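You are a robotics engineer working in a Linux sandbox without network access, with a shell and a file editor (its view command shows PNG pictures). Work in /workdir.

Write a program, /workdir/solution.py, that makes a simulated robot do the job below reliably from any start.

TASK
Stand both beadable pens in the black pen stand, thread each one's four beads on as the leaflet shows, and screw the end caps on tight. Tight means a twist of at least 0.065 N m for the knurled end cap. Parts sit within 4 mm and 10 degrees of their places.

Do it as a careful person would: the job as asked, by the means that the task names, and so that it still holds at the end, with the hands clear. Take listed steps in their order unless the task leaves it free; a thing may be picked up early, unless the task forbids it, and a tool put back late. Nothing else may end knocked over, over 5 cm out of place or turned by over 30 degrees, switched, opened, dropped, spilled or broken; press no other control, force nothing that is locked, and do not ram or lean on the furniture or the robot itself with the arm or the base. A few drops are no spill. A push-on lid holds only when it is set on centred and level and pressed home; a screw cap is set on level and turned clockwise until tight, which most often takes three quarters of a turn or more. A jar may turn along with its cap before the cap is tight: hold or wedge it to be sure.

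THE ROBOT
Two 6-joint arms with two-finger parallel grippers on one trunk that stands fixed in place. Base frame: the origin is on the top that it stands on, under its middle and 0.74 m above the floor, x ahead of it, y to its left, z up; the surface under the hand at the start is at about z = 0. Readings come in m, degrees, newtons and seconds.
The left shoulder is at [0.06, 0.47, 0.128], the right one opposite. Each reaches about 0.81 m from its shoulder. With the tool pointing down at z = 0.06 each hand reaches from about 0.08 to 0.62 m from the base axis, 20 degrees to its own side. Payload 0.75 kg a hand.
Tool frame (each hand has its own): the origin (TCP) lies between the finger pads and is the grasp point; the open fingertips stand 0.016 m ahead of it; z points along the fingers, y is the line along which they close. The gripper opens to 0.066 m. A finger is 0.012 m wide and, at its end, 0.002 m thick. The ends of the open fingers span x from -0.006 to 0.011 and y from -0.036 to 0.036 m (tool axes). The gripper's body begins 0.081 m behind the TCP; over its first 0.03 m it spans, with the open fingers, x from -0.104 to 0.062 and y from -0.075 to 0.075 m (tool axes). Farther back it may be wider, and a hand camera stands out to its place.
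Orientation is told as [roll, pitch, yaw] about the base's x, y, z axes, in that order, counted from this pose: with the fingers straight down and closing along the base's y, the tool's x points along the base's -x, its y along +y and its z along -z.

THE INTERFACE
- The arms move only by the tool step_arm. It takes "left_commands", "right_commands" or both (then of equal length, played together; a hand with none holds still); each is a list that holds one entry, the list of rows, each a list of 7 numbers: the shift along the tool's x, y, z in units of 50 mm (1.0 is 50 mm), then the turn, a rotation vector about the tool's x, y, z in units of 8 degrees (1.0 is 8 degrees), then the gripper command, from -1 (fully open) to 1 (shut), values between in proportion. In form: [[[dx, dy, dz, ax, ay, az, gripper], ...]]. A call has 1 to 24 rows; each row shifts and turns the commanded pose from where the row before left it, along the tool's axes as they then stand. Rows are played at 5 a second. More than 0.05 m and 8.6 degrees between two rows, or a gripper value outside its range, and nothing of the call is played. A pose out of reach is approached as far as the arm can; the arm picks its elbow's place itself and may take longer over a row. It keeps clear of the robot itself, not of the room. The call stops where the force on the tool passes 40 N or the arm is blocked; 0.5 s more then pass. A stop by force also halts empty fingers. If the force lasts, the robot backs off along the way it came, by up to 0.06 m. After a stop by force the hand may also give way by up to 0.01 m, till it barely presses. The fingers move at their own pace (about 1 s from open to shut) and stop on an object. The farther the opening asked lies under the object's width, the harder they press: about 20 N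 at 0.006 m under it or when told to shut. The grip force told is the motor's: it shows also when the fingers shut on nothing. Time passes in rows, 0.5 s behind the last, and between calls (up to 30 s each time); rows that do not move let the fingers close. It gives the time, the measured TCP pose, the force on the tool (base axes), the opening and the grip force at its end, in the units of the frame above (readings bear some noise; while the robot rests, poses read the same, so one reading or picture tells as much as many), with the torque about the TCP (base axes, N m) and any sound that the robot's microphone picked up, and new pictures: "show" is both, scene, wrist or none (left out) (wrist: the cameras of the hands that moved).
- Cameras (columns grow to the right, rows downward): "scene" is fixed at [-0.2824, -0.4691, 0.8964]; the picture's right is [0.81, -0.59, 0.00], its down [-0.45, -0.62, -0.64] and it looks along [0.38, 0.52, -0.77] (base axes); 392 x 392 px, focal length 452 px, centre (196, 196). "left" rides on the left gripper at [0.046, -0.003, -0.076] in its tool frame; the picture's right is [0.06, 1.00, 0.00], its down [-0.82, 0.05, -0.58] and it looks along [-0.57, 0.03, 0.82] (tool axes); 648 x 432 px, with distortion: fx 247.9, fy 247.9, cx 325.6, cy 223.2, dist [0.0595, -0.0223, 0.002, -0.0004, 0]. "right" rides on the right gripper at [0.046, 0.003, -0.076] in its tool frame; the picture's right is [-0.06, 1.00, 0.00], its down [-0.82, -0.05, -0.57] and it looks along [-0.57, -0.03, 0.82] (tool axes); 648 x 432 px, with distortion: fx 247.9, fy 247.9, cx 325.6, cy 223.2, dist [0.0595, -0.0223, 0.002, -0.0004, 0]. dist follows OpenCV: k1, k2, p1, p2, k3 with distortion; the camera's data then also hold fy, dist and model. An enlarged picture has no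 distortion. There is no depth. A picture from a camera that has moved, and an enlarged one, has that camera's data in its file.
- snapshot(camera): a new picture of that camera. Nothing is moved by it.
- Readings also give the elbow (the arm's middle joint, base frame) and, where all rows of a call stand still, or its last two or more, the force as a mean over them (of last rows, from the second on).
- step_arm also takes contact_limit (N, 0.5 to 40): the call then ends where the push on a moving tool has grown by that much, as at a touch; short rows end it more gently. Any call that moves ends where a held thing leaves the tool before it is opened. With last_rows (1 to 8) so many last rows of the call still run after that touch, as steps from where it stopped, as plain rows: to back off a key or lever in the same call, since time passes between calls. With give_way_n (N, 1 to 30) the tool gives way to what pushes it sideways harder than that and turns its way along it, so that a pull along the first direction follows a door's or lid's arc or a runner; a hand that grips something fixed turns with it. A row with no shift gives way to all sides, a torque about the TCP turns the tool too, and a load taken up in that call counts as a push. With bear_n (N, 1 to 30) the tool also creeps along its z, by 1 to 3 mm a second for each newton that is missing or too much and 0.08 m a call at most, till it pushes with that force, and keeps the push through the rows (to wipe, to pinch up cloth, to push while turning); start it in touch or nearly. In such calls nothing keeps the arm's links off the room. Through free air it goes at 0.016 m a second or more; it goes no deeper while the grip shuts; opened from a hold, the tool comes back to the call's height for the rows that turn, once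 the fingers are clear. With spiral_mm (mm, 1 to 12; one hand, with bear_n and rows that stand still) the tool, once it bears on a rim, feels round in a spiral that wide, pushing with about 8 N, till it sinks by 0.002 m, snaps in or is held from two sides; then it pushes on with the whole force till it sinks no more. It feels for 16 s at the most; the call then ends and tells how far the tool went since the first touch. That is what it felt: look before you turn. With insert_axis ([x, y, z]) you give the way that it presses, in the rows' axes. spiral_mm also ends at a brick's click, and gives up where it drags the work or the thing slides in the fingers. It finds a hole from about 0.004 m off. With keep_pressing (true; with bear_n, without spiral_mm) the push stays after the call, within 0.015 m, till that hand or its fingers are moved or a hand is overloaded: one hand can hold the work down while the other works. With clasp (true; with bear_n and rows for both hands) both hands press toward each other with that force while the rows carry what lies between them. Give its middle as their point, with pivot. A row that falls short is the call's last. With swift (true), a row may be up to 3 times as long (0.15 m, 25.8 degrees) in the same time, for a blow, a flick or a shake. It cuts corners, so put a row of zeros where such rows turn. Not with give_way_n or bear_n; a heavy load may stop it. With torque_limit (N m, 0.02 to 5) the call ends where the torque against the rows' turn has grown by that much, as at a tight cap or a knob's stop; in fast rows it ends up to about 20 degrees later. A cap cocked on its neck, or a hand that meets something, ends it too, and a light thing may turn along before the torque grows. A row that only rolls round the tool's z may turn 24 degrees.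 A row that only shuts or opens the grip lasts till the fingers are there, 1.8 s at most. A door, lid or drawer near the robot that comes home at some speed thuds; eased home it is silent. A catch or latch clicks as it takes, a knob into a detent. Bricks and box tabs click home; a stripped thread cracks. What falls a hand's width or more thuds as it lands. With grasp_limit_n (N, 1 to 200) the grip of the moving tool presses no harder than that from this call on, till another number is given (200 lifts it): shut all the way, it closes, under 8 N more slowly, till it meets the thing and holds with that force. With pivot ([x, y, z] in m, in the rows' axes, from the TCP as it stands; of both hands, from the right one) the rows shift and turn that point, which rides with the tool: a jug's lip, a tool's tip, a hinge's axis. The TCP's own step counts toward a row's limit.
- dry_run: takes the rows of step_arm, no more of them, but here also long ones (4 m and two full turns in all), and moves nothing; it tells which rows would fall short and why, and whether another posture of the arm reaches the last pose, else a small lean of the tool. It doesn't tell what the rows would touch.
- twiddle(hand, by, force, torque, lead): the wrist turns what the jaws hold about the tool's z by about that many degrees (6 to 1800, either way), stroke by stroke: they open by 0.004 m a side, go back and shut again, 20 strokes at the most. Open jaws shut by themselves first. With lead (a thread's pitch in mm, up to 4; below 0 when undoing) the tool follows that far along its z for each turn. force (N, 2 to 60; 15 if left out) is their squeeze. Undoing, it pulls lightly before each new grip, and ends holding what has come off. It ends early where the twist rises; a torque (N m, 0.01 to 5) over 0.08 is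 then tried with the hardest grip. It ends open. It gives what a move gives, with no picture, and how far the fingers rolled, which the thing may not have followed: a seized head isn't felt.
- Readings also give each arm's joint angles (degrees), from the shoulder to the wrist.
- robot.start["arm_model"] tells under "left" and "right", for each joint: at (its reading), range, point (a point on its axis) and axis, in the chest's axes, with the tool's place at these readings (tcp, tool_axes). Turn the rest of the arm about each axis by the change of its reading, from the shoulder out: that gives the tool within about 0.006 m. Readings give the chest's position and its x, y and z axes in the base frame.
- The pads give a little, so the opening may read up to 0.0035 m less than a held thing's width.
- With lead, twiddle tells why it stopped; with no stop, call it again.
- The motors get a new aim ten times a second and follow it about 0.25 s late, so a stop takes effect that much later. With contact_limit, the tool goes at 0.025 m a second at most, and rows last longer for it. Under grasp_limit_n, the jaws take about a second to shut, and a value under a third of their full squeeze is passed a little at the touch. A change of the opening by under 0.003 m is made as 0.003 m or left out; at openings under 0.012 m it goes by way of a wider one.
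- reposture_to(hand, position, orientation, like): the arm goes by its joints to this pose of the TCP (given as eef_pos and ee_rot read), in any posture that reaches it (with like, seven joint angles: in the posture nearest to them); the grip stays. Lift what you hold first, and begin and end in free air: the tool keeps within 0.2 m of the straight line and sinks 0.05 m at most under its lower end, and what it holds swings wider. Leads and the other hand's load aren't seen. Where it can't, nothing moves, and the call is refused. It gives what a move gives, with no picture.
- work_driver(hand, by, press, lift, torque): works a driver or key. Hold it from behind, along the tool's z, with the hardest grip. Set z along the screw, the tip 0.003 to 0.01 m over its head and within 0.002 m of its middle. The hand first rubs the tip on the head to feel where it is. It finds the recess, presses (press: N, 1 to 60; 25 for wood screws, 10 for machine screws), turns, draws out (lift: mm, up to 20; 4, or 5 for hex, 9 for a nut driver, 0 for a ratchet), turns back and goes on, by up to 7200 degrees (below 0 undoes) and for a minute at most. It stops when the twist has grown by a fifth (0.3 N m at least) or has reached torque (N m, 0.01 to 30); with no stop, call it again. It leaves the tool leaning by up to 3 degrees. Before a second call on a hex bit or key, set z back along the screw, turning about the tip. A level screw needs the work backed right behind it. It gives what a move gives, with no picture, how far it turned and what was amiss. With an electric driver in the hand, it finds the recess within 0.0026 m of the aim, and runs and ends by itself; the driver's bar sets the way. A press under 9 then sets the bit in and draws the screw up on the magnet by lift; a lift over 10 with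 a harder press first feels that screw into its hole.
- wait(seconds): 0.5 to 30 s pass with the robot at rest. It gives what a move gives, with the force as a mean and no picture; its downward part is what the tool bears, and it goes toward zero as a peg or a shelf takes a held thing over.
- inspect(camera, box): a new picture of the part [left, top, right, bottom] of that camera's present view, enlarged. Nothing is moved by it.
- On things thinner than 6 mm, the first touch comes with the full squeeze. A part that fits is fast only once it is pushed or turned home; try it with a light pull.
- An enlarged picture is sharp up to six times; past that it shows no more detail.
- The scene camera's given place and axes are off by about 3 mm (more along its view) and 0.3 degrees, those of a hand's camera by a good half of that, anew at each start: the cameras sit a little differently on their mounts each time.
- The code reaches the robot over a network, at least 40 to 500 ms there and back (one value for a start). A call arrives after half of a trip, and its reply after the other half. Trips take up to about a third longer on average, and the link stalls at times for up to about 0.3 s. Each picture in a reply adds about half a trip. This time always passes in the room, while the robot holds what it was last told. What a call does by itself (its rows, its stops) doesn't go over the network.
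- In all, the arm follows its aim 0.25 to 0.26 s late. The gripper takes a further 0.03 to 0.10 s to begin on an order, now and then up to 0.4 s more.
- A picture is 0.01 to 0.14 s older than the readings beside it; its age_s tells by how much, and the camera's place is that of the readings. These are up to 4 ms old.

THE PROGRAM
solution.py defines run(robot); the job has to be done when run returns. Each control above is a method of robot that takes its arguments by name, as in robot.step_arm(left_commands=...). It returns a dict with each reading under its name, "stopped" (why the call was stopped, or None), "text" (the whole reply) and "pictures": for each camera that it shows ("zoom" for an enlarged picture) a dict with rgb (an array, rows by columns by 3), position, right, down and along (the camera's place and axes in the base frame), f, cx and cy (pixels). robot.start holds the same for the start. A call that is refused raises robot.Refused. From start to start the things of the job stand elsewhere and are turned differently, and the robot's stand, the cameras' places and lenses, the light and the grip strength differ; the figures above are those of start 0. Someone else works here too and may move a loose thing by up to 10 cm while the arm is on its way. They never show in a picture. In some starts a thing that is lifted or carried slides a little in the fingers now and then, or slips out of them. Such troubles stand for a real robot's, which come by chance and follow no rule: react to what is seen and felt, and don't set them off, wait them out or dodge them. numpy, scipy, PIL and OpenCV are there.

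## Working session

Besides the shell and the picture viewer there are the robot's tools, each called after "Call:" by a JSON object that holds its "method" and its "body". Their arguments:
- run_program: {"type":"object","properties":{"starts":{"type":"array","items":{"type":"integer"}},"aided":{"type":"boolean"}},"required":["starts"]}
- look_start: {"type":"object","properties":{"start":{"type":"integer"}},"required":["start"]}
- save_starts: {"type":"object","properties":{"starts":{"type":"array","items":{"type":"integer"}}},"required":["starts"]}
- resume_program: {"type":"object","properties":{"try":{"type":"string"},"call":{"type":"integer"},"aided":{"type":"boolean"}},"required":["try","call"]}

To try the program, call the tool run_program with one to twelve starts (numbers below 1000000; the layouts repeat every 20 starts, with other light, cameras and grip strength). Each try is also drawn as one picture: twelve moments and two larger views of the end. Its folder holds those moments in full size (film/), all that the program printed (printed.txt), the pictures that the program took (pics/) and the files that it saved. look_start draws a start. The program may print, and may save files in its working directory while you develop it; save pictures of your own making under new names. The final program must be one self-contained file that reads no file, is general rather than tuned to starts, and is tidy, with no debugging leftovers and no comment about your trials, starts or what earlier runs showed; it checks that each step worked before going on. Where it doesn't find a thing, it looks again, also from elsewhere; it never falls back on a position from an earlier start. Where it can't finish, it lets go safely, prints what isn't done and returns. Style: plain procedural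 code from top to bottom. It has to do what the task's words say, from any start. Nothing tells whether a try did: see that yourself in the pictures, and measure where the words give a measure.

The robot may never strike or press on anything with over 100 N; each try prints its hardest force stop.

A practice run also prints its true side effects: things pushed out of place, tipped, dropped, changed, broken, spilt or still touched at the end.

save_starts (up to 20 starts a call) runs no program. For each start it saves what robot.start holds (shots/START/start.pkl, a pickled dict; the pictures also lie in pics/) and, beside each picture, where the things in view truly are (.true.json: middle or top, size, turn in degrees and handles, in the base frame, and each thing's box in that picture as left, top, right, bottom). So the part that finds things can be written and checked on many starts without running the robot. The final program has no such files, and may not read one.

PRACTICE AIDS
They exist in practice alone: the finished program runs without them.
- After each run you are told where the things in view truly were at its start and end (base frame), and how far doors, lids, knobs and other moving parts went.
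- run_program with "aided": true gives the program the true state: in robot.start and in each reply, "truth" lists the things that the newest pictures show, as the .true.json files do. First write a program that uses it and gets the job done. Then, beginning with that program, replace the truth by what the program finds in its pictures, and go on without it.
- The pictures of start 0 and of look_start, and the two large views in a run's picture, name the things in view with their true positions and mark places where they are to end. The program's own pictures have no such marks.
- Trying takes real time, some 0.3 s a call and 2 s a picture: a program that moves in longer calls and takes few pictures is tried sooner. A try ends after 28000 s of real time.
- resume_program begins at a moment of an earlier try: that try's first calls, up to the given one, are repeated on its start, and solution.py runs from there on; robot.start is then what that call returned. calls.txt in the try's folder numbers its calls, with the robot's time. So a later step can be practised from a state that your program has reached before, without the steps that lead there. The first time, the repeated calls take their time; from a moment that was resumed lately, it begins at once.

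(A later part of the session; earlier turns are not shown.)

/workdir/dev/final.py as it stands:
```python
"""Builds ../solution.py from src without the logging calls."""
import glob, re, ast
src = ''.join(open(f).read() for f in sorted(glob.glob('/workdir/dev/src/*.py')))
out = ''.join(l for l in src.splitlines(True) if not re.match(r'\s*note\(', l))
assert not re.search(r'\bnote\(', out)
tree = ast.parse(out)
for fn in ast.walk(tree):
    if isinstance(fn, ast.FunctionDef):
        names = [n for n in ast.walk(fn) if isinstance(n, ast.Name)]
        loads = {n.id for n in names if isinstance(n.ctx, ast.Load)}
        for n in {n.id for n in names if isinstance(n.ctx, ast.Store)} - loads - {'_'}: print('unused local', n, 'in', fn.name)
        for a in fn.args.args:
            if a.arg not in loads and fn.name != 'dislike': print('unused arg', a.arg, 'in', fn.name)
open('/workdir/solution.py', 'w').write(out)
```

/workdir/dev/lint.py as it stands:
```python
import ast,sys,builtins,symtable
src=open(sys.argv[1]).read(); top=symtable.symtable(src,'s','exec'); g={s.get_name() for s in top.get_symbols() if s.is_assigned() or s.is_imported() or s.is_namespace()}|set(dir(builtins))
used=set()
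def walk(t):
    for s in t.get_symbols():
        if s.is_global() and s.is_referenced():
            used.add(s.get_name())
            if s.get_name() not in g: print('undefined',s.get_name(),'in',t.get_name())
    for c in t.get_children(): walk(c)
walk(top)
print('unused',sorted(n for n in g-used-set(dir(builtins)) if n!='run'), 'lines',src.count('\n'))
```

Call:
{"method": "run_program", "body": {"starts": [1080,1081,1083,1150,1072,1073,1074,1076,1079,1086,1089,1095], "aided": true}}

```text
start 1080: the program ran to its end; ended at 878 s after 726 calls; force stops 0; side effects: none; picture: runs/053_start1080/film.png
truly, at the start (base frame, m): black pen stand middle [0.121, 0.001, 0.024], turned -95.0 degrees; pink beadable pen middle [0.158, 0.185, 0.078], turned -90.0 degrees; purple round bead middle [0.113, -0.216, 0.014], turned -174.0 degrees; gold spacer bead middle [0.164, 0.227, 0.01], turned -80.0 degrees; white faceted bead middle [0.182, -0.121, 0.013], turned -64.0 degrees; red round bead middle [0.123, 0.206, 0.014], turned 73.0 degrees; teal beadable pen middle [0.158, -0.195, 0.078], turned -90.0 degrees; blue round bead middle [0.168, 0.274, 0.008], turned -170.0 degrees; yellow faceted bead middle [0.076, 0.253, 0.013], turned 33.0 degrees; knurled end cap middle [0.055, 0.15, 0.013], turned 29.0 degrees; knurled end cap middle [0.014, -0.26, 0.013], turned 138.0 degrees; pink t-shirt middle [0.362, -0.461, 0.026], its own corners (two of the hem, then the upper outer ends) [[0.38, -0.468, 0.001], [0.346, -0.41, 0.001], [0.324, -0.374, 0.005], [0.429, -0.534, 0.001]], the middle of its top edge [0.362, -0.346, 0.001], 24% lying open; bead board middle [0.1, -0.195, 0.025], turned -90.0 degrees
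truly, at the end (base frame, m): black pen stand middle [0.121, 0.001, 0.024], turned -95.0 degrees; pink beadable pen middle [0.125, 0.041, 0.076], turned 171.0 degrees; purple round bead middle [0.125, 0.041, 0.089], turned -71.0 degrees; gold spacer bead middle [0.125, 0.041, 0.101], turned -76.0 degrees; white faceted bead middle [0.125, 0.041, 0.112], turned -107.0 degrees; red round bead middle [0.125, 0.041, 0.127], turned -2.0 degrees; teal beadable pen middle [0.118, -0.039, 0.076], turned -97.0 degrees; knurled end cap middle [0.118, -0.039, 0.142], turned -128.0 degrees; knurled end cap middle [0.125, 0.041, 0.142], turned -6.0 degrees; pink t-shirt middle [0.362, -0.461, 0.026], its own corners (two of the hem, then the upper outer ends) [[0.38, -0.468, 0.001], [0.346, -0.41, 0.001], [0.324, -0.374, 0.005], [0.429, -0.534, 0.001]], the middle of its top edge [0.362, -0.346, 0.001], 24% lying open; bead board middle [0.1, -0.196, 0.025], turned -90.0 degrees; bead board middle [0.1, 0.185, 0.025], turned -90.0 degrees
Both pens are beaded and their caps are tight.

start 1081: the program ran to its end; ended at 1034 s after 729 calls; force stops 0; side effects: none; picture: runs/053_start1081/film.png
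truly, at the start (base frame, m): black pen stand middle [0.248, -0.017, 0.024], turned 94.0 degrees; pink beadable pen middle [0.258, 0.185, 0.078], turned -90.0 degrees; purple round bead middle [0.156, -0.298, 0.008], turned 25.0 degrees; gold spacer bead middle [0.101, 0.202, 0.004], turned -1.0 degrees; white faceted bead middle [0.097, -0.284, 0.008], turned -39.0 degrees; red round bead middle [0.23, 0.237, 0.014], turned -86.0 degrees; teal beadable pen middle [0.258, -0.195, 0.078], turned -90.0 degrees; blue round bead middle [0.185, 0.254, 0.014], turned -121.0 degrees; yellow faceted bead middle [0.141, 0.261, 0.013], turned 75.0 degrees; silver spacer bead middle [0.299, -0.123, 0.004], turned 13.0 degrees; green round bead middle [0.264, -0.257, 0.014], turned 162.0 degrees; knurled end cap middle [0.159, 0.171, 0.013], turned 10.0 degrees; knurled end cap middle [0.112, -0.223, 0.013], turned 89.0 degrees; beaded pens leaflet middle [0.461, -0.016, 0.133], turned -94.0 degrees; pink t-shirt middle [0.462, -0.461, 0.026], its own corners (two of the hem, then the upper outer ends) [[0.48, -0.468, 0.001], [0.446, -0.41, 0.001], [0.424, -0.374, 0.005], [0.529, -0.534, 0.001]], the middle of its top edge [0.461, -0.346, 0.001], 24% lying open; bead board middle [0.2, -0.195, 0.025], turned -90.0 degrees
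truly, at the end (base frame, m): black pen stand middle [0.248, -0.017, 0.024], turned 94.0 degrees; pink beadable pen middle [0.245, 0.023, 0.076], turned 1.0 degrees; purple round bead middle [0.245, 0.023, 0.089], turned -118.0 degrees; gold spacer bead middle [0.245, 0.023, 0.101], turned -74.0 degrees; white faceted bead middle [0.245, 0.023, 0.112], turned -87.0 degrees; red round bead middle [0.245, 0.023, 0.127], turned -44.0 degrees; teal beadable pen middle [0.251, -0.057, 0.076], turned -88.0 degrees; silver spacer bead middle [0.251, -0.057, 0.115], turned -103.0 degrees; green round bead middle [0.251, -0.057, 0.127], turned 172.0 degrees; knurled end cap middle [0.245, 0.023, 0.142], turned -86.0 degrees; knurled end cap middle [0.251, -0.057, 0.142], turned 37.0 degrees; pink t-shirt middle [0.462, -0.461, 0.026], its own corners (two of the hem, then the upper outer ends) [[0.48, -0.468, 0.001], [0.446, -0.41, 0.001], [0.424, -0.374, 0.005], [0.529, -0.534, 0.001]], the middle of its top edge [0.461, -0.346, 0.001], 24% lying open; bead board middle [0.198, 0.187, 0.025], turned -90.0 degrees; bead board middle [0.199, -0.196, 0.025], turned -90.0 degrees
Both pens are beaded and their caps are tight.

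start 1083: the program ran to its end; ended at 864 s after 747 calls; force stops 0; side effects: none; picture: runs/053_start1083/film.png
truly, at the start (base frame, m): black pen stand middle [0.157, -0.042, 0.024], turned -101.0 degrees; pink beadable pen middle [0.208, 0.135, 0.078], turned -90.0 degrees; purple round bead middle [0.15, -0.222, 0.014], turned 45.0 degrees; white faceted bead middle [0.142, -0.317, 0.013], turned 165.0 degrees; teal beadable pen middle [0.208, -0.245, 0.078], turned -90.0 degrees; blue round bead middle [0.104, 0.102, 0.014], turned 31.0 degrees; silver spacer bead middle [0.234, -0.178, 0.01], turned -80.0 degrees; green round bead middle [0.035, -0.191, 0.008], turned -115.0 degrees; knurled end cap middle [0.176, 0.081, 0.013], turned 149.0 degrees; knurled end cap middle [0.137, -0.263, 0.013], turned 96.0 degrees; beaded pens leaflet middle [0.397, -0.183, 0.133], turned -98.0 degrees; bead board middle [0.15, -0.245, 0.025], turned -90.0 degrees; pink t-shirt middle [0.413, -0.511, 0.026], its own corners (two of the hem, then the upper outer ends) [[0.43, -0.518, 0.001], [0.396, -0.46, 0.001], [0.374, -0.424, 0.006], [0.479, -0.584, 0.001]], the middle of its top edge [0.412, -0.396, 0.005], 24% lying open; folded teal t-shirt middle [0.346, 0.828, 0.031], turned -89.0 degrees; folded purple t-shirt middle [0.353, 0.829, 0.01], turned -91.0 degrees
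truly, at the end (base frame, m): black pen stand middle [0.157, -0.042, 0.024], turned -101.0 degrees; pink beadable pen middle [0.164, -0.003, 0.076], turned 166.0 degrees; purple round bead middle [0.165, -0.003, 0.089], turned 118.0 degrees; gold spacer bead middle [0.164, -0.003, 0.101], turned 76.0 degrees; white faceted bead middle [0.164, -0.003, 0.112], turned 45.0 degrees; red round bead middle [0.165, -0.003, 0.127], turned -42.0 degrees; teal beadable pen middle [0.15, -0.081, 0.076], turned -15.0 degrees; blue round bead middle [0.149, -0.082, 0.089], turned 34.0 degrees; green round bead middle [0.15, -0.082, 0.127], turned -78.0 degrees; knurled end cap middle [0.15, -0.081, 0.142], turned -16.0 degrees; knurled end cap middle [0.164, -0.003, 0.142], turned 29.0 degrees; pink t-shirt middle [0.413, -0.511, 0.026], its own corners (two of the hem, then the upper outer ends) [[0.43, -0.518, 0.001], [0.396, -0.46, 0.001], [0.374, -0.424, 0.006], [0.479, -0.584, 0.001]], the middle of its top edge [0.412, -0.396, 0.005], 24% lying open; bead board middle [0.15, -0.247, 0.025], turned -90.0 degrees; beaded pens leaflet middle [0.397, -0.183, 0.133], turned -98.0 degrees
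Both pens are beaded and their caps are tight.

start 1150: the program ran to its end; ended at 1071 s after 813 calls; force stops 0; side effects: none; picture: runs/053_start1150/film.png
truly, at the start (base frame, m): black pen stand middle [0.246, -0.069, 0.024], turned 112.0 degrees; pink beadable pen middle [0.258, 0.135, 0.078], turned -90.0 degrees; purple round bead middle [0.303, -0.279, 0.008], turned 24.0 degrees; white faceted bead middle [0.127, -0.218, 0.013], turned 93.0 degrees; red round bead middle [0.234, 0.094, 0.014], turned 177.0 degrees; teal beadable pen middle [0.258, -0.245, 0.078], turned -90.0 degrees; blue round bead middle [0.173, 0.045, 0.008], turned -6.0 degrees; yellow faceted bead middle [0.193, 0.103, 0.013], turned -157.0 degrees; silver spacer bead middle [0.138, -0.277, 0.01], turned 1.0 degrees; green round bead middle [0.221, -0.187, 0.014], turned 179.0 degrees; knurled end cap middle [0.122, -0.336, 0.007], turned 179.0 degrees; pink t-shirt middle [0.462, -0.511, 0.026], its own corners (two of the hem, then the upper outer ends) [[0.48, -0.518, 0.001], [0.446, -0.46, 0.001], [0.424, -0.424, 0.005], [0.529, -0.584, 0.001]], the middle of its top edge [0.462, -0.396, 0.001], 24% lying open; beaded pens leaflet middle [0.443, -0.162, 0.133], turned -90.0 degrees; bead board middle [0.2, -0.245, 0.025], turned -90.0 degrees; folded teal t-shirt middle [0.396, 0.828, 0.031], turned -89.0 degrees
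truly, at the end (base frame, m): black pen stand middle [0.246, -0.069, 0.024], turned 112.0 degrees; pink beadable pen middle [0.231, -0.032, 0.076], turned -161.0 degrees; purple round bead middle [0.231, -0.032, 0.089], turned -81.0 degrees; gold spacer bead middle [0.231, -0.032, 0.101], turned 175.0 degrees; white faceted bead middle [0.231, -0.032, 0.112], turned 96.0 degrees; red round bead middle [0.232, -0.032, 0.127], turned -161.0 degrees; teal beadable pen middle [0.261, -0.106, 0.076], turned -72.0 degrees; blue round bead middle [0.261, -0.106, 0.089], turned -43.0 degrees; knurled end cap middle [0.261, -0.106, 0.142], turned 153.0 degrees; knurled end cap middle [0.231, -0.032, 0.142], turned -105.0 degrees; pink t-shirt middle [0.462, -0.511, 0.026], its own corners (two of the hem, then the upper outer ends) [[0.48, -0.518, 0.001], [0.446, -0.46, 0.001], [0.424, -0.424, 0.005], [0.529, -0.584, 0.001]], the middle of its top edge [0.462, -0.396, 0.001], 24% lying open; bead board middle [0.198, -0.246, 0.025], turned -90.0 degrees; beaded pens leaflet middle [0.443, -0.162, 0.133], turned -90.0 degrees
Both pens are beaded and their caps are tight.

start 1072: the program ran to its end; ended at 1112 s after 735 calls; force stops 0; side effects: none; picture: runs/053_start1072/film.png
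truly, at the start (base frame, m): black pen stand middle [0.215, -0.001, 0.024], turned -94.0 degrees; pink beadable pen middle [0.258, 0.185, 0.078], turned -90.0 degrees; purple round bead middle [0.174, -0.143, 0.014], turned -94.0 degrees; gold spacer bead middle [0.238, 0.1, 0.007], turned -120.0 degrees; white faceted bead middle [0.285, -0.288, 0.008], turned -124.0 degrees; teal beadable pen middle [0.258, -0.195, 0.078], turned -90.0 degrees; blue round bead middle [0.283, 0.119, 0.014], turned 177.0 degrees; yellow faceted bead middle [0.248, 0.145, 0.013], turned 157.0 degrees; silver spacer bead middle [0.282, -0.152, 0.01], turned -10.0 degrees; green round bead middle [0.168, -0.192, 0.014], turned -176.0 degrees; knurled end cap middle [0.298, 0.192, 0.007], turned 147.0 degrees; knurled end cap middle [0.096, -0.267, 0.007], turned 95.0 degrees; bead board middle [0.2, -0.195, 0.025], turned -90.0 degrees; beaded pens leaflet middle [0.476, 0.054, 0.133], turned -95.0 degrees; pink t-shirt middle [0.462, -0.461, 0.026], its own corners (two of the hem, then the upper outer ends) [[0.48, -0.468, 0.001], [0.446, -0.41, 0.001], [0.424, -0.374, 0.005], [0.529, -0.534, 0.001]], the middle of its top edge [0.461, -0.346, 0.001], 24% lying open; bead board middle [0.2, 0.185, 0.025], turned -90.0 degrees
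truly, at the end (base frame, m): black pen stand middle [0.214, -0.001, 0.024], turned -94.0 degrees; pink beadable pen middle [0.218, 0.039, 0.076], turned 174.0 degrees; purple round bead middle [0.218, 0.039, 0.089], turned 48.0 degrees; gold spacer bead middle [0.218, 0.04, 0.101], turned -12.0 degrees; white faceted bead middle [0.218, 0.04, 0.112], turned 38.0 degrees; red round bead middle [0.218, 0.04, 0.127], turned 67.0 degrees; teal beadable pen middle [0.211, -0.041, 0.076], turned -98.0 degrees; blue round bead middle [0.211, -0.041, 0.089], turned -63.0 degrees; yellow faceted bead middle [0.211, -0.041, 0.104], turned 26.0 degrees; silver spacer bead middle [0.212, -0.041, 0.115], turned 0.0 degrees; green round bead middle [0.212, -0.041, 0.127], turned 134.0 degrees; knurled end cap middle [0.218, 0.039, 0.142], turned 47.0 degrees; knurled end cap middle [0.211, -0.041, 0.142], turned 78.0 degrees; pink t-shirt middle [0.462, -0.461, 0.026], its own corners (two of the hem, then the upper outer ends) [[0.48, -0.468, 0.001], [0.446, -0.41, 0.001], [0.424, -0.374, 0.005], [0.529, -0.534, 0.001]], the middle of its top edge [0.461, -0.346, 0.001], 24% lying open; bead board middle [0.2, -0.195, 0.025], turned -90.0 degrees; bead board middle [0.199, 0.187, 0.025], turned -90.0 degrees
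Both pens are beaded and their caps are tight.

start 1073: the program ran to its end; ended at 1113 s after 804 calls; force stops 0; side effects: none; picture: runs/053_start1073/film.png
truly, at the start (base frame, m): black pen stand middle [0.228, -0.003, 0.024], turned -98.0 degrees; pink beadable pen middle [0.258, 0.185, 0.078], turned -90.0 degrees; purple round bead middle [0.175, -0.258, 0.014], turned 36.0 degrees; gold spacer bead middle [0.257, 0.095, 0.004], turned -98.0 degrees; white faceted bead middle [0.105, -0.284, 0.007], turned -78.0 degrees; red round bead middle [0.306, 0.234, 0.008], turned -127.0 degrees; teal beadable pen middle [0.258, -0.195, 0.078], turned -90.0 degrees; blue round bead middle [0.142, 0.263, 0.014], turned 22.0 degrees; yellow faceted bead middle [0.223, 0.294, 0.007], turned -20.0 degrees; silver spacer bead middle [0.299, -0.248, 0.004], turned 95.0 degrees; green round bead middle [0.224, -0.205, 0.014], turned 63.0 degrees; knurled end cap middle [0.197, 0.143, 0.013], turned 25.0 degrees; knurled end cap middle [0.153, -0.19, 0.013], turned 76.0 degrees; beaded pens leaflet middle [0.479, -0.057, 0.133], turned -94.0 degrees; bead board middle [0.2, 0.185, 0.025], turned -90.0 degrees; bead board middle [0.2, -0.195, 0.025], turned -90.0 degrees
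truly, at the end (base frame, m): black pen stand middle [0.228, -0.003, 0.024], turned -98.0 degrees; pink beadable pen middle [0.234, 0.037, 0.076], turned 167.0 degrees; purple round bead middle [0.234, 0.037, 0.089], turned -178.0 degrees; gold spacer bead middle [0.234, 0.037, 0.101], turned 150.0 degrees; white faceted bead middle [0.233, 0.037, 0.112], turned 148.0 degrees; red round bead middle [0.233, 0.037, 0.127], turned 26.0 degrees; teal beadable pen middle [0.222, -0.042, 0.076], turned -103.0 degrees; yellow faceted bead middle [0.223, -0.042, 0.104], turned -166.0 degrees; silver spacer bead middle [0.222, -0.042, 0.115], turned -24.0 degrees; knurled end cap middle [0.234, 0.037, 0.142], turned 56.0 degrees; knurled end cap middle [0.222, -0.042, 0.142], turned -66.0 degrees; pink t-shirt middle [0.462, -0.461, 0.026], its own corners (two of the hem, then the upper outer ends) [[0.48, -0.468, 0.001], [0.446, -0.41, 0.001], [0.424, -0.374, 0.005], [0.529, -0.534, 0.001]], the middle of its top edge [0.462, -0.346, 0.001], 24% lying open; bead board middle [0.199, 0.187, 0.025], turned -90.0 degrees; bead board middle [0.199, -0.196, 0.025], turned -90.0 degrees
Both pens are beaded and their caps are tight.

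start 1074: the program ran to its end; ended at 884 s after 728 calls; force stops 0; side effects: none; picture: runs/053_start1074/film.png
truly, at the start (base frame, m): black pen stand middle [0.256, -0.022, 0.024], turned -105.0 degrees; pink beadable pen middle [0.258, 0.185, 0.078], turned -90.0 degrees; purple round bead middle [0.283, -0.148, 0.014], turned -36.0 degrees; gold spacer bead middle [0.111, 0.271, 0.007], turned -147.0 degrees; red round bead middle [0.195, 0.289, 0.008], turned 145.0 degrees; teal beadable pen middle [0.258, -0.195, 0.078], turned -90.0 degrees; blue round bead middle [0.221, 0.218, 0.014], turned 47.0 degrees; yellow faceted bead middle [0.299, 0.275, 0.007], turned 13.0 degrees; silver spacer bead middle [0.252, -0.27, 0.01], turned 42.0 degrees; green round bead middle [0.215, -0.219, 0.014], turned -58.0 degrees; knurled end cap middle [0.267, 0.144, 0.013], turned -159.0 degrees; beaded pens leaflet middle [0.455, -0.001, 0.133], turned -78.0 degrees; bead board middle [0.2, 0.185, 0.025], turned -90.0 degrees; bead board middle [0.2, -0.195, 0.025], turned -90.0 degrees; pink t-shirt middle [0.462, -0.461, 0.026], its own corners (two of the hem, then the upper outer ends) [[0.48, -0.468, 0.001], [0.446, -0.41, 0.001], [0.424, -0.374, 0.005], [0.529, -0.534, 0.001]], the middle of its top edge [0.462, -0.346, 0.001], 24% lying open
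truly, at the end (base frame, m): black pen stand middle [0.256, -0.022, 0.024], turned -105.0 degrees; pink beadable pen middle [0.266, 0.017, 0.076], turned 161.0 degrees; purple round bead middle [0.267, 0.017, 0.089], turned -53.0 degrees; gold spacer bead middle [0.267, 0.016, 0.101], turned 114.0 degrees; white faceted bead middle [0.267, 0.017, 0.112], turned 74.0 degrees; red round bead middle [0.266, 0.017, 0.127], turned 164.0 degrees; teal beadable pen middle [0.246, -0.06, 0.076], turned -108.0 degrees; blue round bead middle [0.246, -0.06, 0.089], turned -134.0 degrees; yellow faceted bead middle [0.246, -0.061, 0.104], turned 126.0 degrees; silver spacer bead middle [0.246, -0.061, 0.115], turned -13.0 degrees; green round bead middle [0.246, -0.061, 0.127], turned -177.0 degrees; knurled end cap middle [0.246, -0.06, 0.142], turned 87.0 degrees; knurled end cap middle [0.266, 0.017, 0.142], turned 107.0 degrees; pink t-shirt middle [0.462, -0.461, 0.026], its own corners (two of the hem, then the upper outer ends) [[0.48, -0.468, 0.001], [0.446, -0.41, 0.001], [0.424, -0.374, 0.005], [0.529, -0.534, 0.001]], the middle of its top edge [0.462, -0.346, 0.001], 24% lying open; bead board middle [0.2, -0.196, 0.025], turned -90.0 degrees; bead board middle [0.2, 0.185, 0.025], turned -90.0 degrees
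Both pens are beaded and their caps are tight.

start 1076: the program ran to its end; ended at 917 s after 756 calls; force stops 0; side effects: none; picture: runs/053_start1076/film.png
truly, at the start (base frame, m): black pen stand middle [0.228, -0.112, 0.024], turned -84.0 degrees; pink beadable pen middle [0.258, 0.085, 0.078], turned -90.0 degrees; purple round bead middle [0.269, -0.358, 0.014], turned -38.0 degrees; gold spacer bead middle [0.244, 0.047, 0.01], turned 48.0 degrees; white faceted bead middle [0.081, -0.336, 0.007], turned -74.0 degrees; red round bead middle [0.25, -0.013, 0.008], turned -15.0 degrees; teal beadable pen middle [0.258, -0.295, 0.078], turned -90.0 degrees; blue round bead middle [0.236, 0.146, 0.014], turned 69.0 degrees; yellow faceted bead middle [0.29, 0.177, 0.008], turned 155.0 degrees; silver spacer bead middle [0.241, -0.261, 0.01], turned 3.0 degrees; green round bead middle [0.222, -0.297, 0.014], turned -159.0 degrees; knurled end cap middle [0.207, 0.016, 0.013], turned -79.0 degrees; knurled end cap middle [0.158, -0.294, 0.013], turned -91.0 degrees; folded teal t-shirt middle [0.396, 0.778, 0.031], turned -89.0 degrees; bead board middle [0.2, -0.295, 0.025], turned -90.0 degrees; folded purple t-shirt middle [0.403, 0.779, 0.01], turned -91.0 degrees
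truly, at the end (base frame, m): black pen stand middle [0.228, -0.112, 0.024], turned -84.0 degrees; pink beadable pen middle [0.224, -0.072, 0.076], turned 95.0 degrees; purple round bead middle [0.224, -0.072, 0.089], turned -22.0 degrees; gold spacer bead middle [0.224, -0.072, 0.101], turned 32.0 degrees; white faceted bead middle [0.224, -0.072, 0.112], turned -2.0 degrees; red round bead middle [0.224, -0.072, 0.127], turned 63.0 degrees; teal beadable pen middle [0.233, -0.152, 0.076], turned -87.0 degrees; blue round bead middle [0.233, -0.152, 0.089], turned -102.0 degrees; yellow faceted bead middle [0.233, -0.152, 0.104], turned 34.0 degrees; green round bead middle [0.232, -0.152, 0.127], turned -99.0 degrees; knurled end cap middle [0.224, -0.072, 0.142], turned -28.0 degrees; knurled end cap middle [0.233, -0.152, 0.142], turned 86.0 degrees; bead board middle [0.2, -0.296, 0.025], turned -90.0 degrees; pink t-shirt middle [0.462, -0.561, 0.026], its own corners (two of the hem, then the upper outer ends) [[0.48, -0.568, 0.001], [0.446, -0.51, 0.001], [0.424, -0.474, 0.005], [0.529, -0.634, 0.001]], the middle of its top edge [0.462, -0.446, 0.001], 24% lying open; folded teal t-shirt middle [0.396, 0.778, 0.031], turned -89.0 degrees
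Both pens are beaded and their caps are tight.

start 1079: the program ran to its end; ended at 972 s after 747 calls; force stops 0; side effects: none; picture: runs/053_start1079/film.png
truly, at the start (base frame, m): black pen stand middle [0.198, 0.012, 0.024], turned -89.0 degrees; pink beadable pen middle [0.258, 0.185, 0.078], turned -90.0 degrees; purple round bead middle [0.111, -0.263, 0.014], turned 159.0 degrees; gold spacer bead middle [0.384, 0.25, 0.004], turned -62.0 degrees; white faceted bead middle [0.227, -0.303, 0.007], turned 78.0 degrees; red round bead middle [0.177, 0.217, 0.014], turned 119.0 degrees; teal beadable pen middle [0.258, -0.195, 0.078], turned -90.0 degrees; blue round bead middle [0.174, 0.274, 0.008], turned 34.0 degrees; yellow faceted bead middle [0.299, 0.13, 0.008], turned -152.0 degrees; silver spacer bead middle [0.253, -0.145, 0.01], turned 176.0 degrees; green round bead middle [0.178, -0.165, 0.014], turned 50.0 degrees; knurled end cap middle [0.256, 0.147, 0.013], turned -43.0 degrees; knurled end cap middle [0.166, -0.26, 0.013], turned -157.0 degrees; beaded pens leaflet middle [0.48, -0.013, 0.133], turned -96.0 degrees; bead board middle [0.2, 0.185, 0.025], turned -90.0 degrees; bead board middle [0.2, -0.195, 0.025], turned -90.0 degrees
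truly, at the end (base frame, m): black pen stand middle [0.199, 0.012, 0.024], turned -89.0 degrees; pink beadable pen middle [0.198, 0.052, 0.076], turned 177.0 degrees; purple round bead middle [0.198, 0.052, 0.089], turned -93.0 degrees; gold spacer bead middle [0.198, 0.052, 0.101], turned 106.0 degrees; white faceted bead middle [0.198, 0.052, 0.112], turned -36.0 degrees; red round bead middle [0.198, 0.052, 0.127], turned 34.0 degrees; teal beadable pen middle [0.199, -0.028, 0.076], turned -89.0 degrees; yellow faceted bead middle [0.2, -0.028, 0.104], turned -131.0 degrees; green round bead middle [0.199, -0.028, 0.127], turned -27.0 degrees; knurled end cap middle [0.199, -0.028, 0.142], turned 136.0 degrees; knurled end cap middle [0.198, 0.052, 0.142], turned -67.0 degrees; pink t-shirt middle [0.462, -0.461, 0.026], its own corners (two of the hem, then the upper outer ends) [[0.48, -0.468, 0.001], [0.446, -0.41, 0.001], [0.424, -0.374, 0.005], [0.529, -0.534, 0.001]], the middle of its top edge [0.462, -0.346, 0.001], 24% lying open; bead board middle [0.2, -0.197, 0.025], turned -91.0 degrees; bead board middle [0.199, 0.19, 0.025], turned -90.0 degrees
Both pens are beaded and their caps are tight.

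start 1086: the program ran to its end; ended at 995 s after 817 calls; force stops 0; side effects: none; picture: runs/053_start1086/film.png
truly, at the start (base frame, m): black pen stand middle [0.221, -0.011, 0.024], turned -87.0 degrees; pink beadable pen middle [0.258, 0.185, 0.078], turned -90.0 degrees; purple round bead middle [0.116, -0.245, 0.014], turned -79.0 degrees; gold spacer bead middle [0.237, 0.222, 0.01], turned -164.0 degrees; white faceted bead middle [0.13, -0.153, 0.013], turned 34.0 degrees; red round bead middle [0.203, 0.202, 0.014], turned -21.0 degrees; teal beadable pen middle [0.258, -0.195, 0.078], turned -90.0 degrees; blue round bead middle [0.165, 0.192, 0.014], turned 94.0 degrees; yellow faceted bead middle [0.189, 0.274, 0.007], turned 106.0 degrees; silver spacer bead middle [0.217, -0.106, 0.007], turned -5.0 degrees; green round bead middle [0.272, -0.149, 0.014], turned -35.0 degrees; knurled end cap middle [0.231, 0.094, 0.007], turned 3.0 degrees; knurled end cap middle [0.101, -0.214, 0.007], turned -178.0 degrees; beaded pens leaflet middle [0.432, -0.111, 0.133], turned -93.0 degrees; bead board middle [0.2, -0.195, 0.025], turned -90.0 degrees; bead board middle [0.2, 0.185, 0.025], turned -90.0 degrees
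truly, at the end (base frame, m): black pen stand middle [0.221, -0.011, 0.024], turned -87.0 degrees; pink beadable pen middle [0.219, 0.029, 0.076], turned 0.0 degrees; purple round bead middle [0.22, 0.029, 0.089], turned 47.0 degrees; gold spacer bead middle [0.219, 0.029, 0.101], turned -143.0 degrees; white faceted bead middle [0.219, 0.028, 0.112], turned -128.0 degrees; red round bead middle [0.219, 0.029, 0.127], turned -40.0 degrees; teal beadable pen middle [0.224, -0.051, 0.076], turned -89.0 degrees; green round bead middle [0.224, -0.052, 0.127], turned 107.0 degrees; knurled end cap middle [0.219, 0.029, 0.142], turned -5.0 degrees; knurled end cap middle [0.224, -0.051, 0.142], turned -144.0 degrees; pink t-shirt middle [0.462, -0.461, 0.026], its own corners (two of the hem, then the upper outer ends) [[0.48, -0.468, 0.001], [0.446, -0.41, 0.001], [0.424, -0.374, 0.005], [0.529, -0.534, 0.001]], the middle of its top edge [0.462, -0.346, 0.001], 24% lying open; bead board middle [0.2, -0.196, 0.025], turned -90.0 degrees; bead board middle [0.201, 0.183, 0.025], turned -90.0 degrees
Both pens are beaded and their caps are tight.

start 1089: the program ran to its end; ended at 1140 s after 884 calls; force stops 0; side effects: none; picture: runs/053_start1089/film.png
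truly, at the start (base frame, m): black pen stand middle [0.177, 0.004, 0.024], turned -99.0 degrees; pink beadable pen middle [0.208, 0.185, 0.078], turned -90.0 degrees; purple round bead middle [0.234, -0.264, 0.014], turned -78.0 degrees; white faceted bead middle [0.173, -0.18, 0.013], turned 130.0 degrees; red round bead middle [0.13, 0.26, 0.014], turned -173.0 degrees; teal beadable pen middle [0.208, -0.195, 0.078], turned -90.0 degrees; yellow faceted bead middle [0.229, 0.275, 0.007], turned 164.0 degrees; green round bead middle [0.2, -0.12, 0.014], turned -146.0 degrees; knurled end cap middle [0.228, 0.121, 0.013], turned 112.0 degrees; knurled end cap middle [0.051, -0.249, 0.007], turned -111.0 degrees; pink t-shirt middle [0.412, -0.461, 0.026], its own corners (two of the hem, then the upper outer ends) [[0.43, -0.468, 0.001], [0.396, -0.41, 0.001], [0.374, -0.374, 0.005], [0.479, -0.534, 0.001]], the middle of its top edge [0.412, -0.346, 0.001], 24% lying open; bead board middle [0.15, -0.195, 0.025], turned -90.0 degrees; bead board middle [0.15, 0.185, 0.025], turned -90.0 degrees; beaded pens leaflet middle [0.427, 0.044, 0.133], turned -102.0 degrees; folded teal t-shirt middle [0.346, 0.878, 0.031], turned -89.0 degrees
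truly, at the end (base frame, m): black pen stand middle [0.177, 0.004, 0.024], turned -99.0 degrees; pink beadable pen middle [0.183, 0.043, 0.076], turned 168.0 degrees; purple round bead middle [0.183, 0.043, 0.089], turned -139.0 degrees; gold spacer bead middle [0.183, 0.043, 0.101], turned -126.0 degrees; white faceted bead middle [0.183, 0.043, 0.112], turned -126.0 degrees; red round bead middle [0.183, 0.043, 0.127], turned 170.0 degrees; teal beadable pen middle [0.171, -0.036, 0.076], turned -99.0 degrees; knurled end cap middle [0.171, -0.036, 0.142], turned -170.0 degrees; knurled end cap middle [0.183, 0.043, 0.142], turned 8.0 degrees; pink t-shirt middle [0.412, -0.461, 0.026], its own corners (two of the hem, then the upper outer ends) [[0.43, -0.468, 0.001], [0.396, -0.41, 0.001], [0.374, -0.374, 0.005], [0.479, -0.534, 0.001]], the middle of its top edge [0.412, -0.344, 0.001], 24% lying open; bead board middle [0.147, -0.196, 0.025], turned -91.0 degrees; bead board middle [0.15, 0.186, 0.025], turned -90.0 degrees
Both pens are beaded and their caps are tight.

start 1095: the program ran to its end; ended at 1004 s after 744 calls; force stops 0; side effects: none; picture: runs/053_start1095/film.png
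truly, at the start (base frame, m): black pen stand middle [0.3, 0.01, 0.024], turned -88.0 degrees; pink beadable pen middle [0.358, 0.185, 0.078], turned -90.0 degrees; purple round bead middle [0.343, -0.243, 0.014], turned 148.0 degrees; gold spacer bead middle [0.395, 0.131, 0.007], turned -42.0 degrees; white faceted bead middle [0.289, -0.151, 0.013], turned -111.0 degrees; red round bead middle [0.327, 0.131, 0.014], turned 58.0 degrees; teal beadable pen middle [0.358, -0.195, 0.078], turned -90.0 degrees; blue round bead middle [0.309, 0.168, 0.014], turned -176.0 degrees; yellow faceted bead middle [0.195, 0.266, 0.007], turned 20.0 degrees; silver spacer bead middle [0.204, -0.242, 0.007], turned -21.0 degrees; green round bead middle [0.379, -0.127, 0.014], turned -179.0 degrees; knurled end cap middle [0.258, 0.139, 0.013], turned 45.0 degrees; knurled end cap middle [0.194, -0.165, 0.007], turned 83.0 degrees; bead board middle [0.3, -0.195, 0.025], turned -90.0 degrees; beaded pens leaflet middle [0.56, -0.104, 0.133], turned -103.0 degrees; bead board middle [0.3, 0.185, 0.025], turned -90.0 degrees
truly, at the end (base frame, m): black pen stand middle [0.3, 0.01, 0.024], turned -88.0 degrees; pink beadable pen middle [0.299, 0.05, 0.076], turned -1.0 degrees; purple round bead middle [0.298, 0.05, 0.089], turned 39.0 degrees; gold spacer bead middle [0.298, 0.05, 0.101], turned -167.0 degrees; white faceted bead middle [0.298, 0.05, 0.112], turned -50.0 degrees; red round bead middle [0.298, 0.05, 0.127], turned -60.0 degrees; teal beadable pen middle [0.301, -0.03, 0.076], turned 179.0 degrees; blue round bead middle [0.301, -0.03, 0.089], turned 20.0 degrees; yellow faceted bead middle [0.301, -0.03, 0.104], turned 50.0 degrees; silver spacer bead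 middle [0.301, -0.031, 0.115], turned -162.0 degrees; green round bead middle [0.301, -0.031, 0.127], turned 105.0 degrees; knurled end cap middle [0.299, 0.05, 0.142], turned 128.0 degrees; knurled end cap middle [0.301, -0.03, 0.142], turned -76.0 degrees; bead board middle [0.296, -0.198, 0.025], turned -90.0 degrees; pink t-shirt middle [0.562, -0.461, 0.026], its own corners (two of the hem, then the upper outer ends) [[0.58, -0.468, 0.001], [0.546, -0.41, 0.001], [0.524, -0.374, 0.005], [0.629, -0.534, 0.001]], the middle of its top edge [0.561, -0.346, 0.001], 24% lying open; bead board middle [0.299, 0.187, 0.025], turned -90.0 degrees
Both pens are beaded and their caps are tight.
```

```bash
cd /workdir/dev && python3 final.py && python3 lint.py ../solution.py; wc ../solution.py; ls /workdir /workdir/runs | tail -40
```

```text
unused local row in seek
unused arg world in pulls_free
unused [] lines 2099
  2099  13689 102383 ../solution.py
050_start1063
050_start1070
050_start1090
050_start1110
051_start1052
051_start1053
051_start1054
051_start1055
051_start1056
051_start1058
051_start1059
051_start1060
051_start1061
051_start1062
051_start1071
051_start1130
052_start1058
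052_start1062
052_start1064
052_start1065
052_start1066
052_start1067
052_start1068
052_start1069
052_start1071
052_start1075
052_start1077
052_start1078
053_start1072
053_start1073
053_start1074
053_start1076
053_start1079
053_start1080
053_start1081
053_start1083
053_start1086
053_start1089
053_start1095
053_start1150
```

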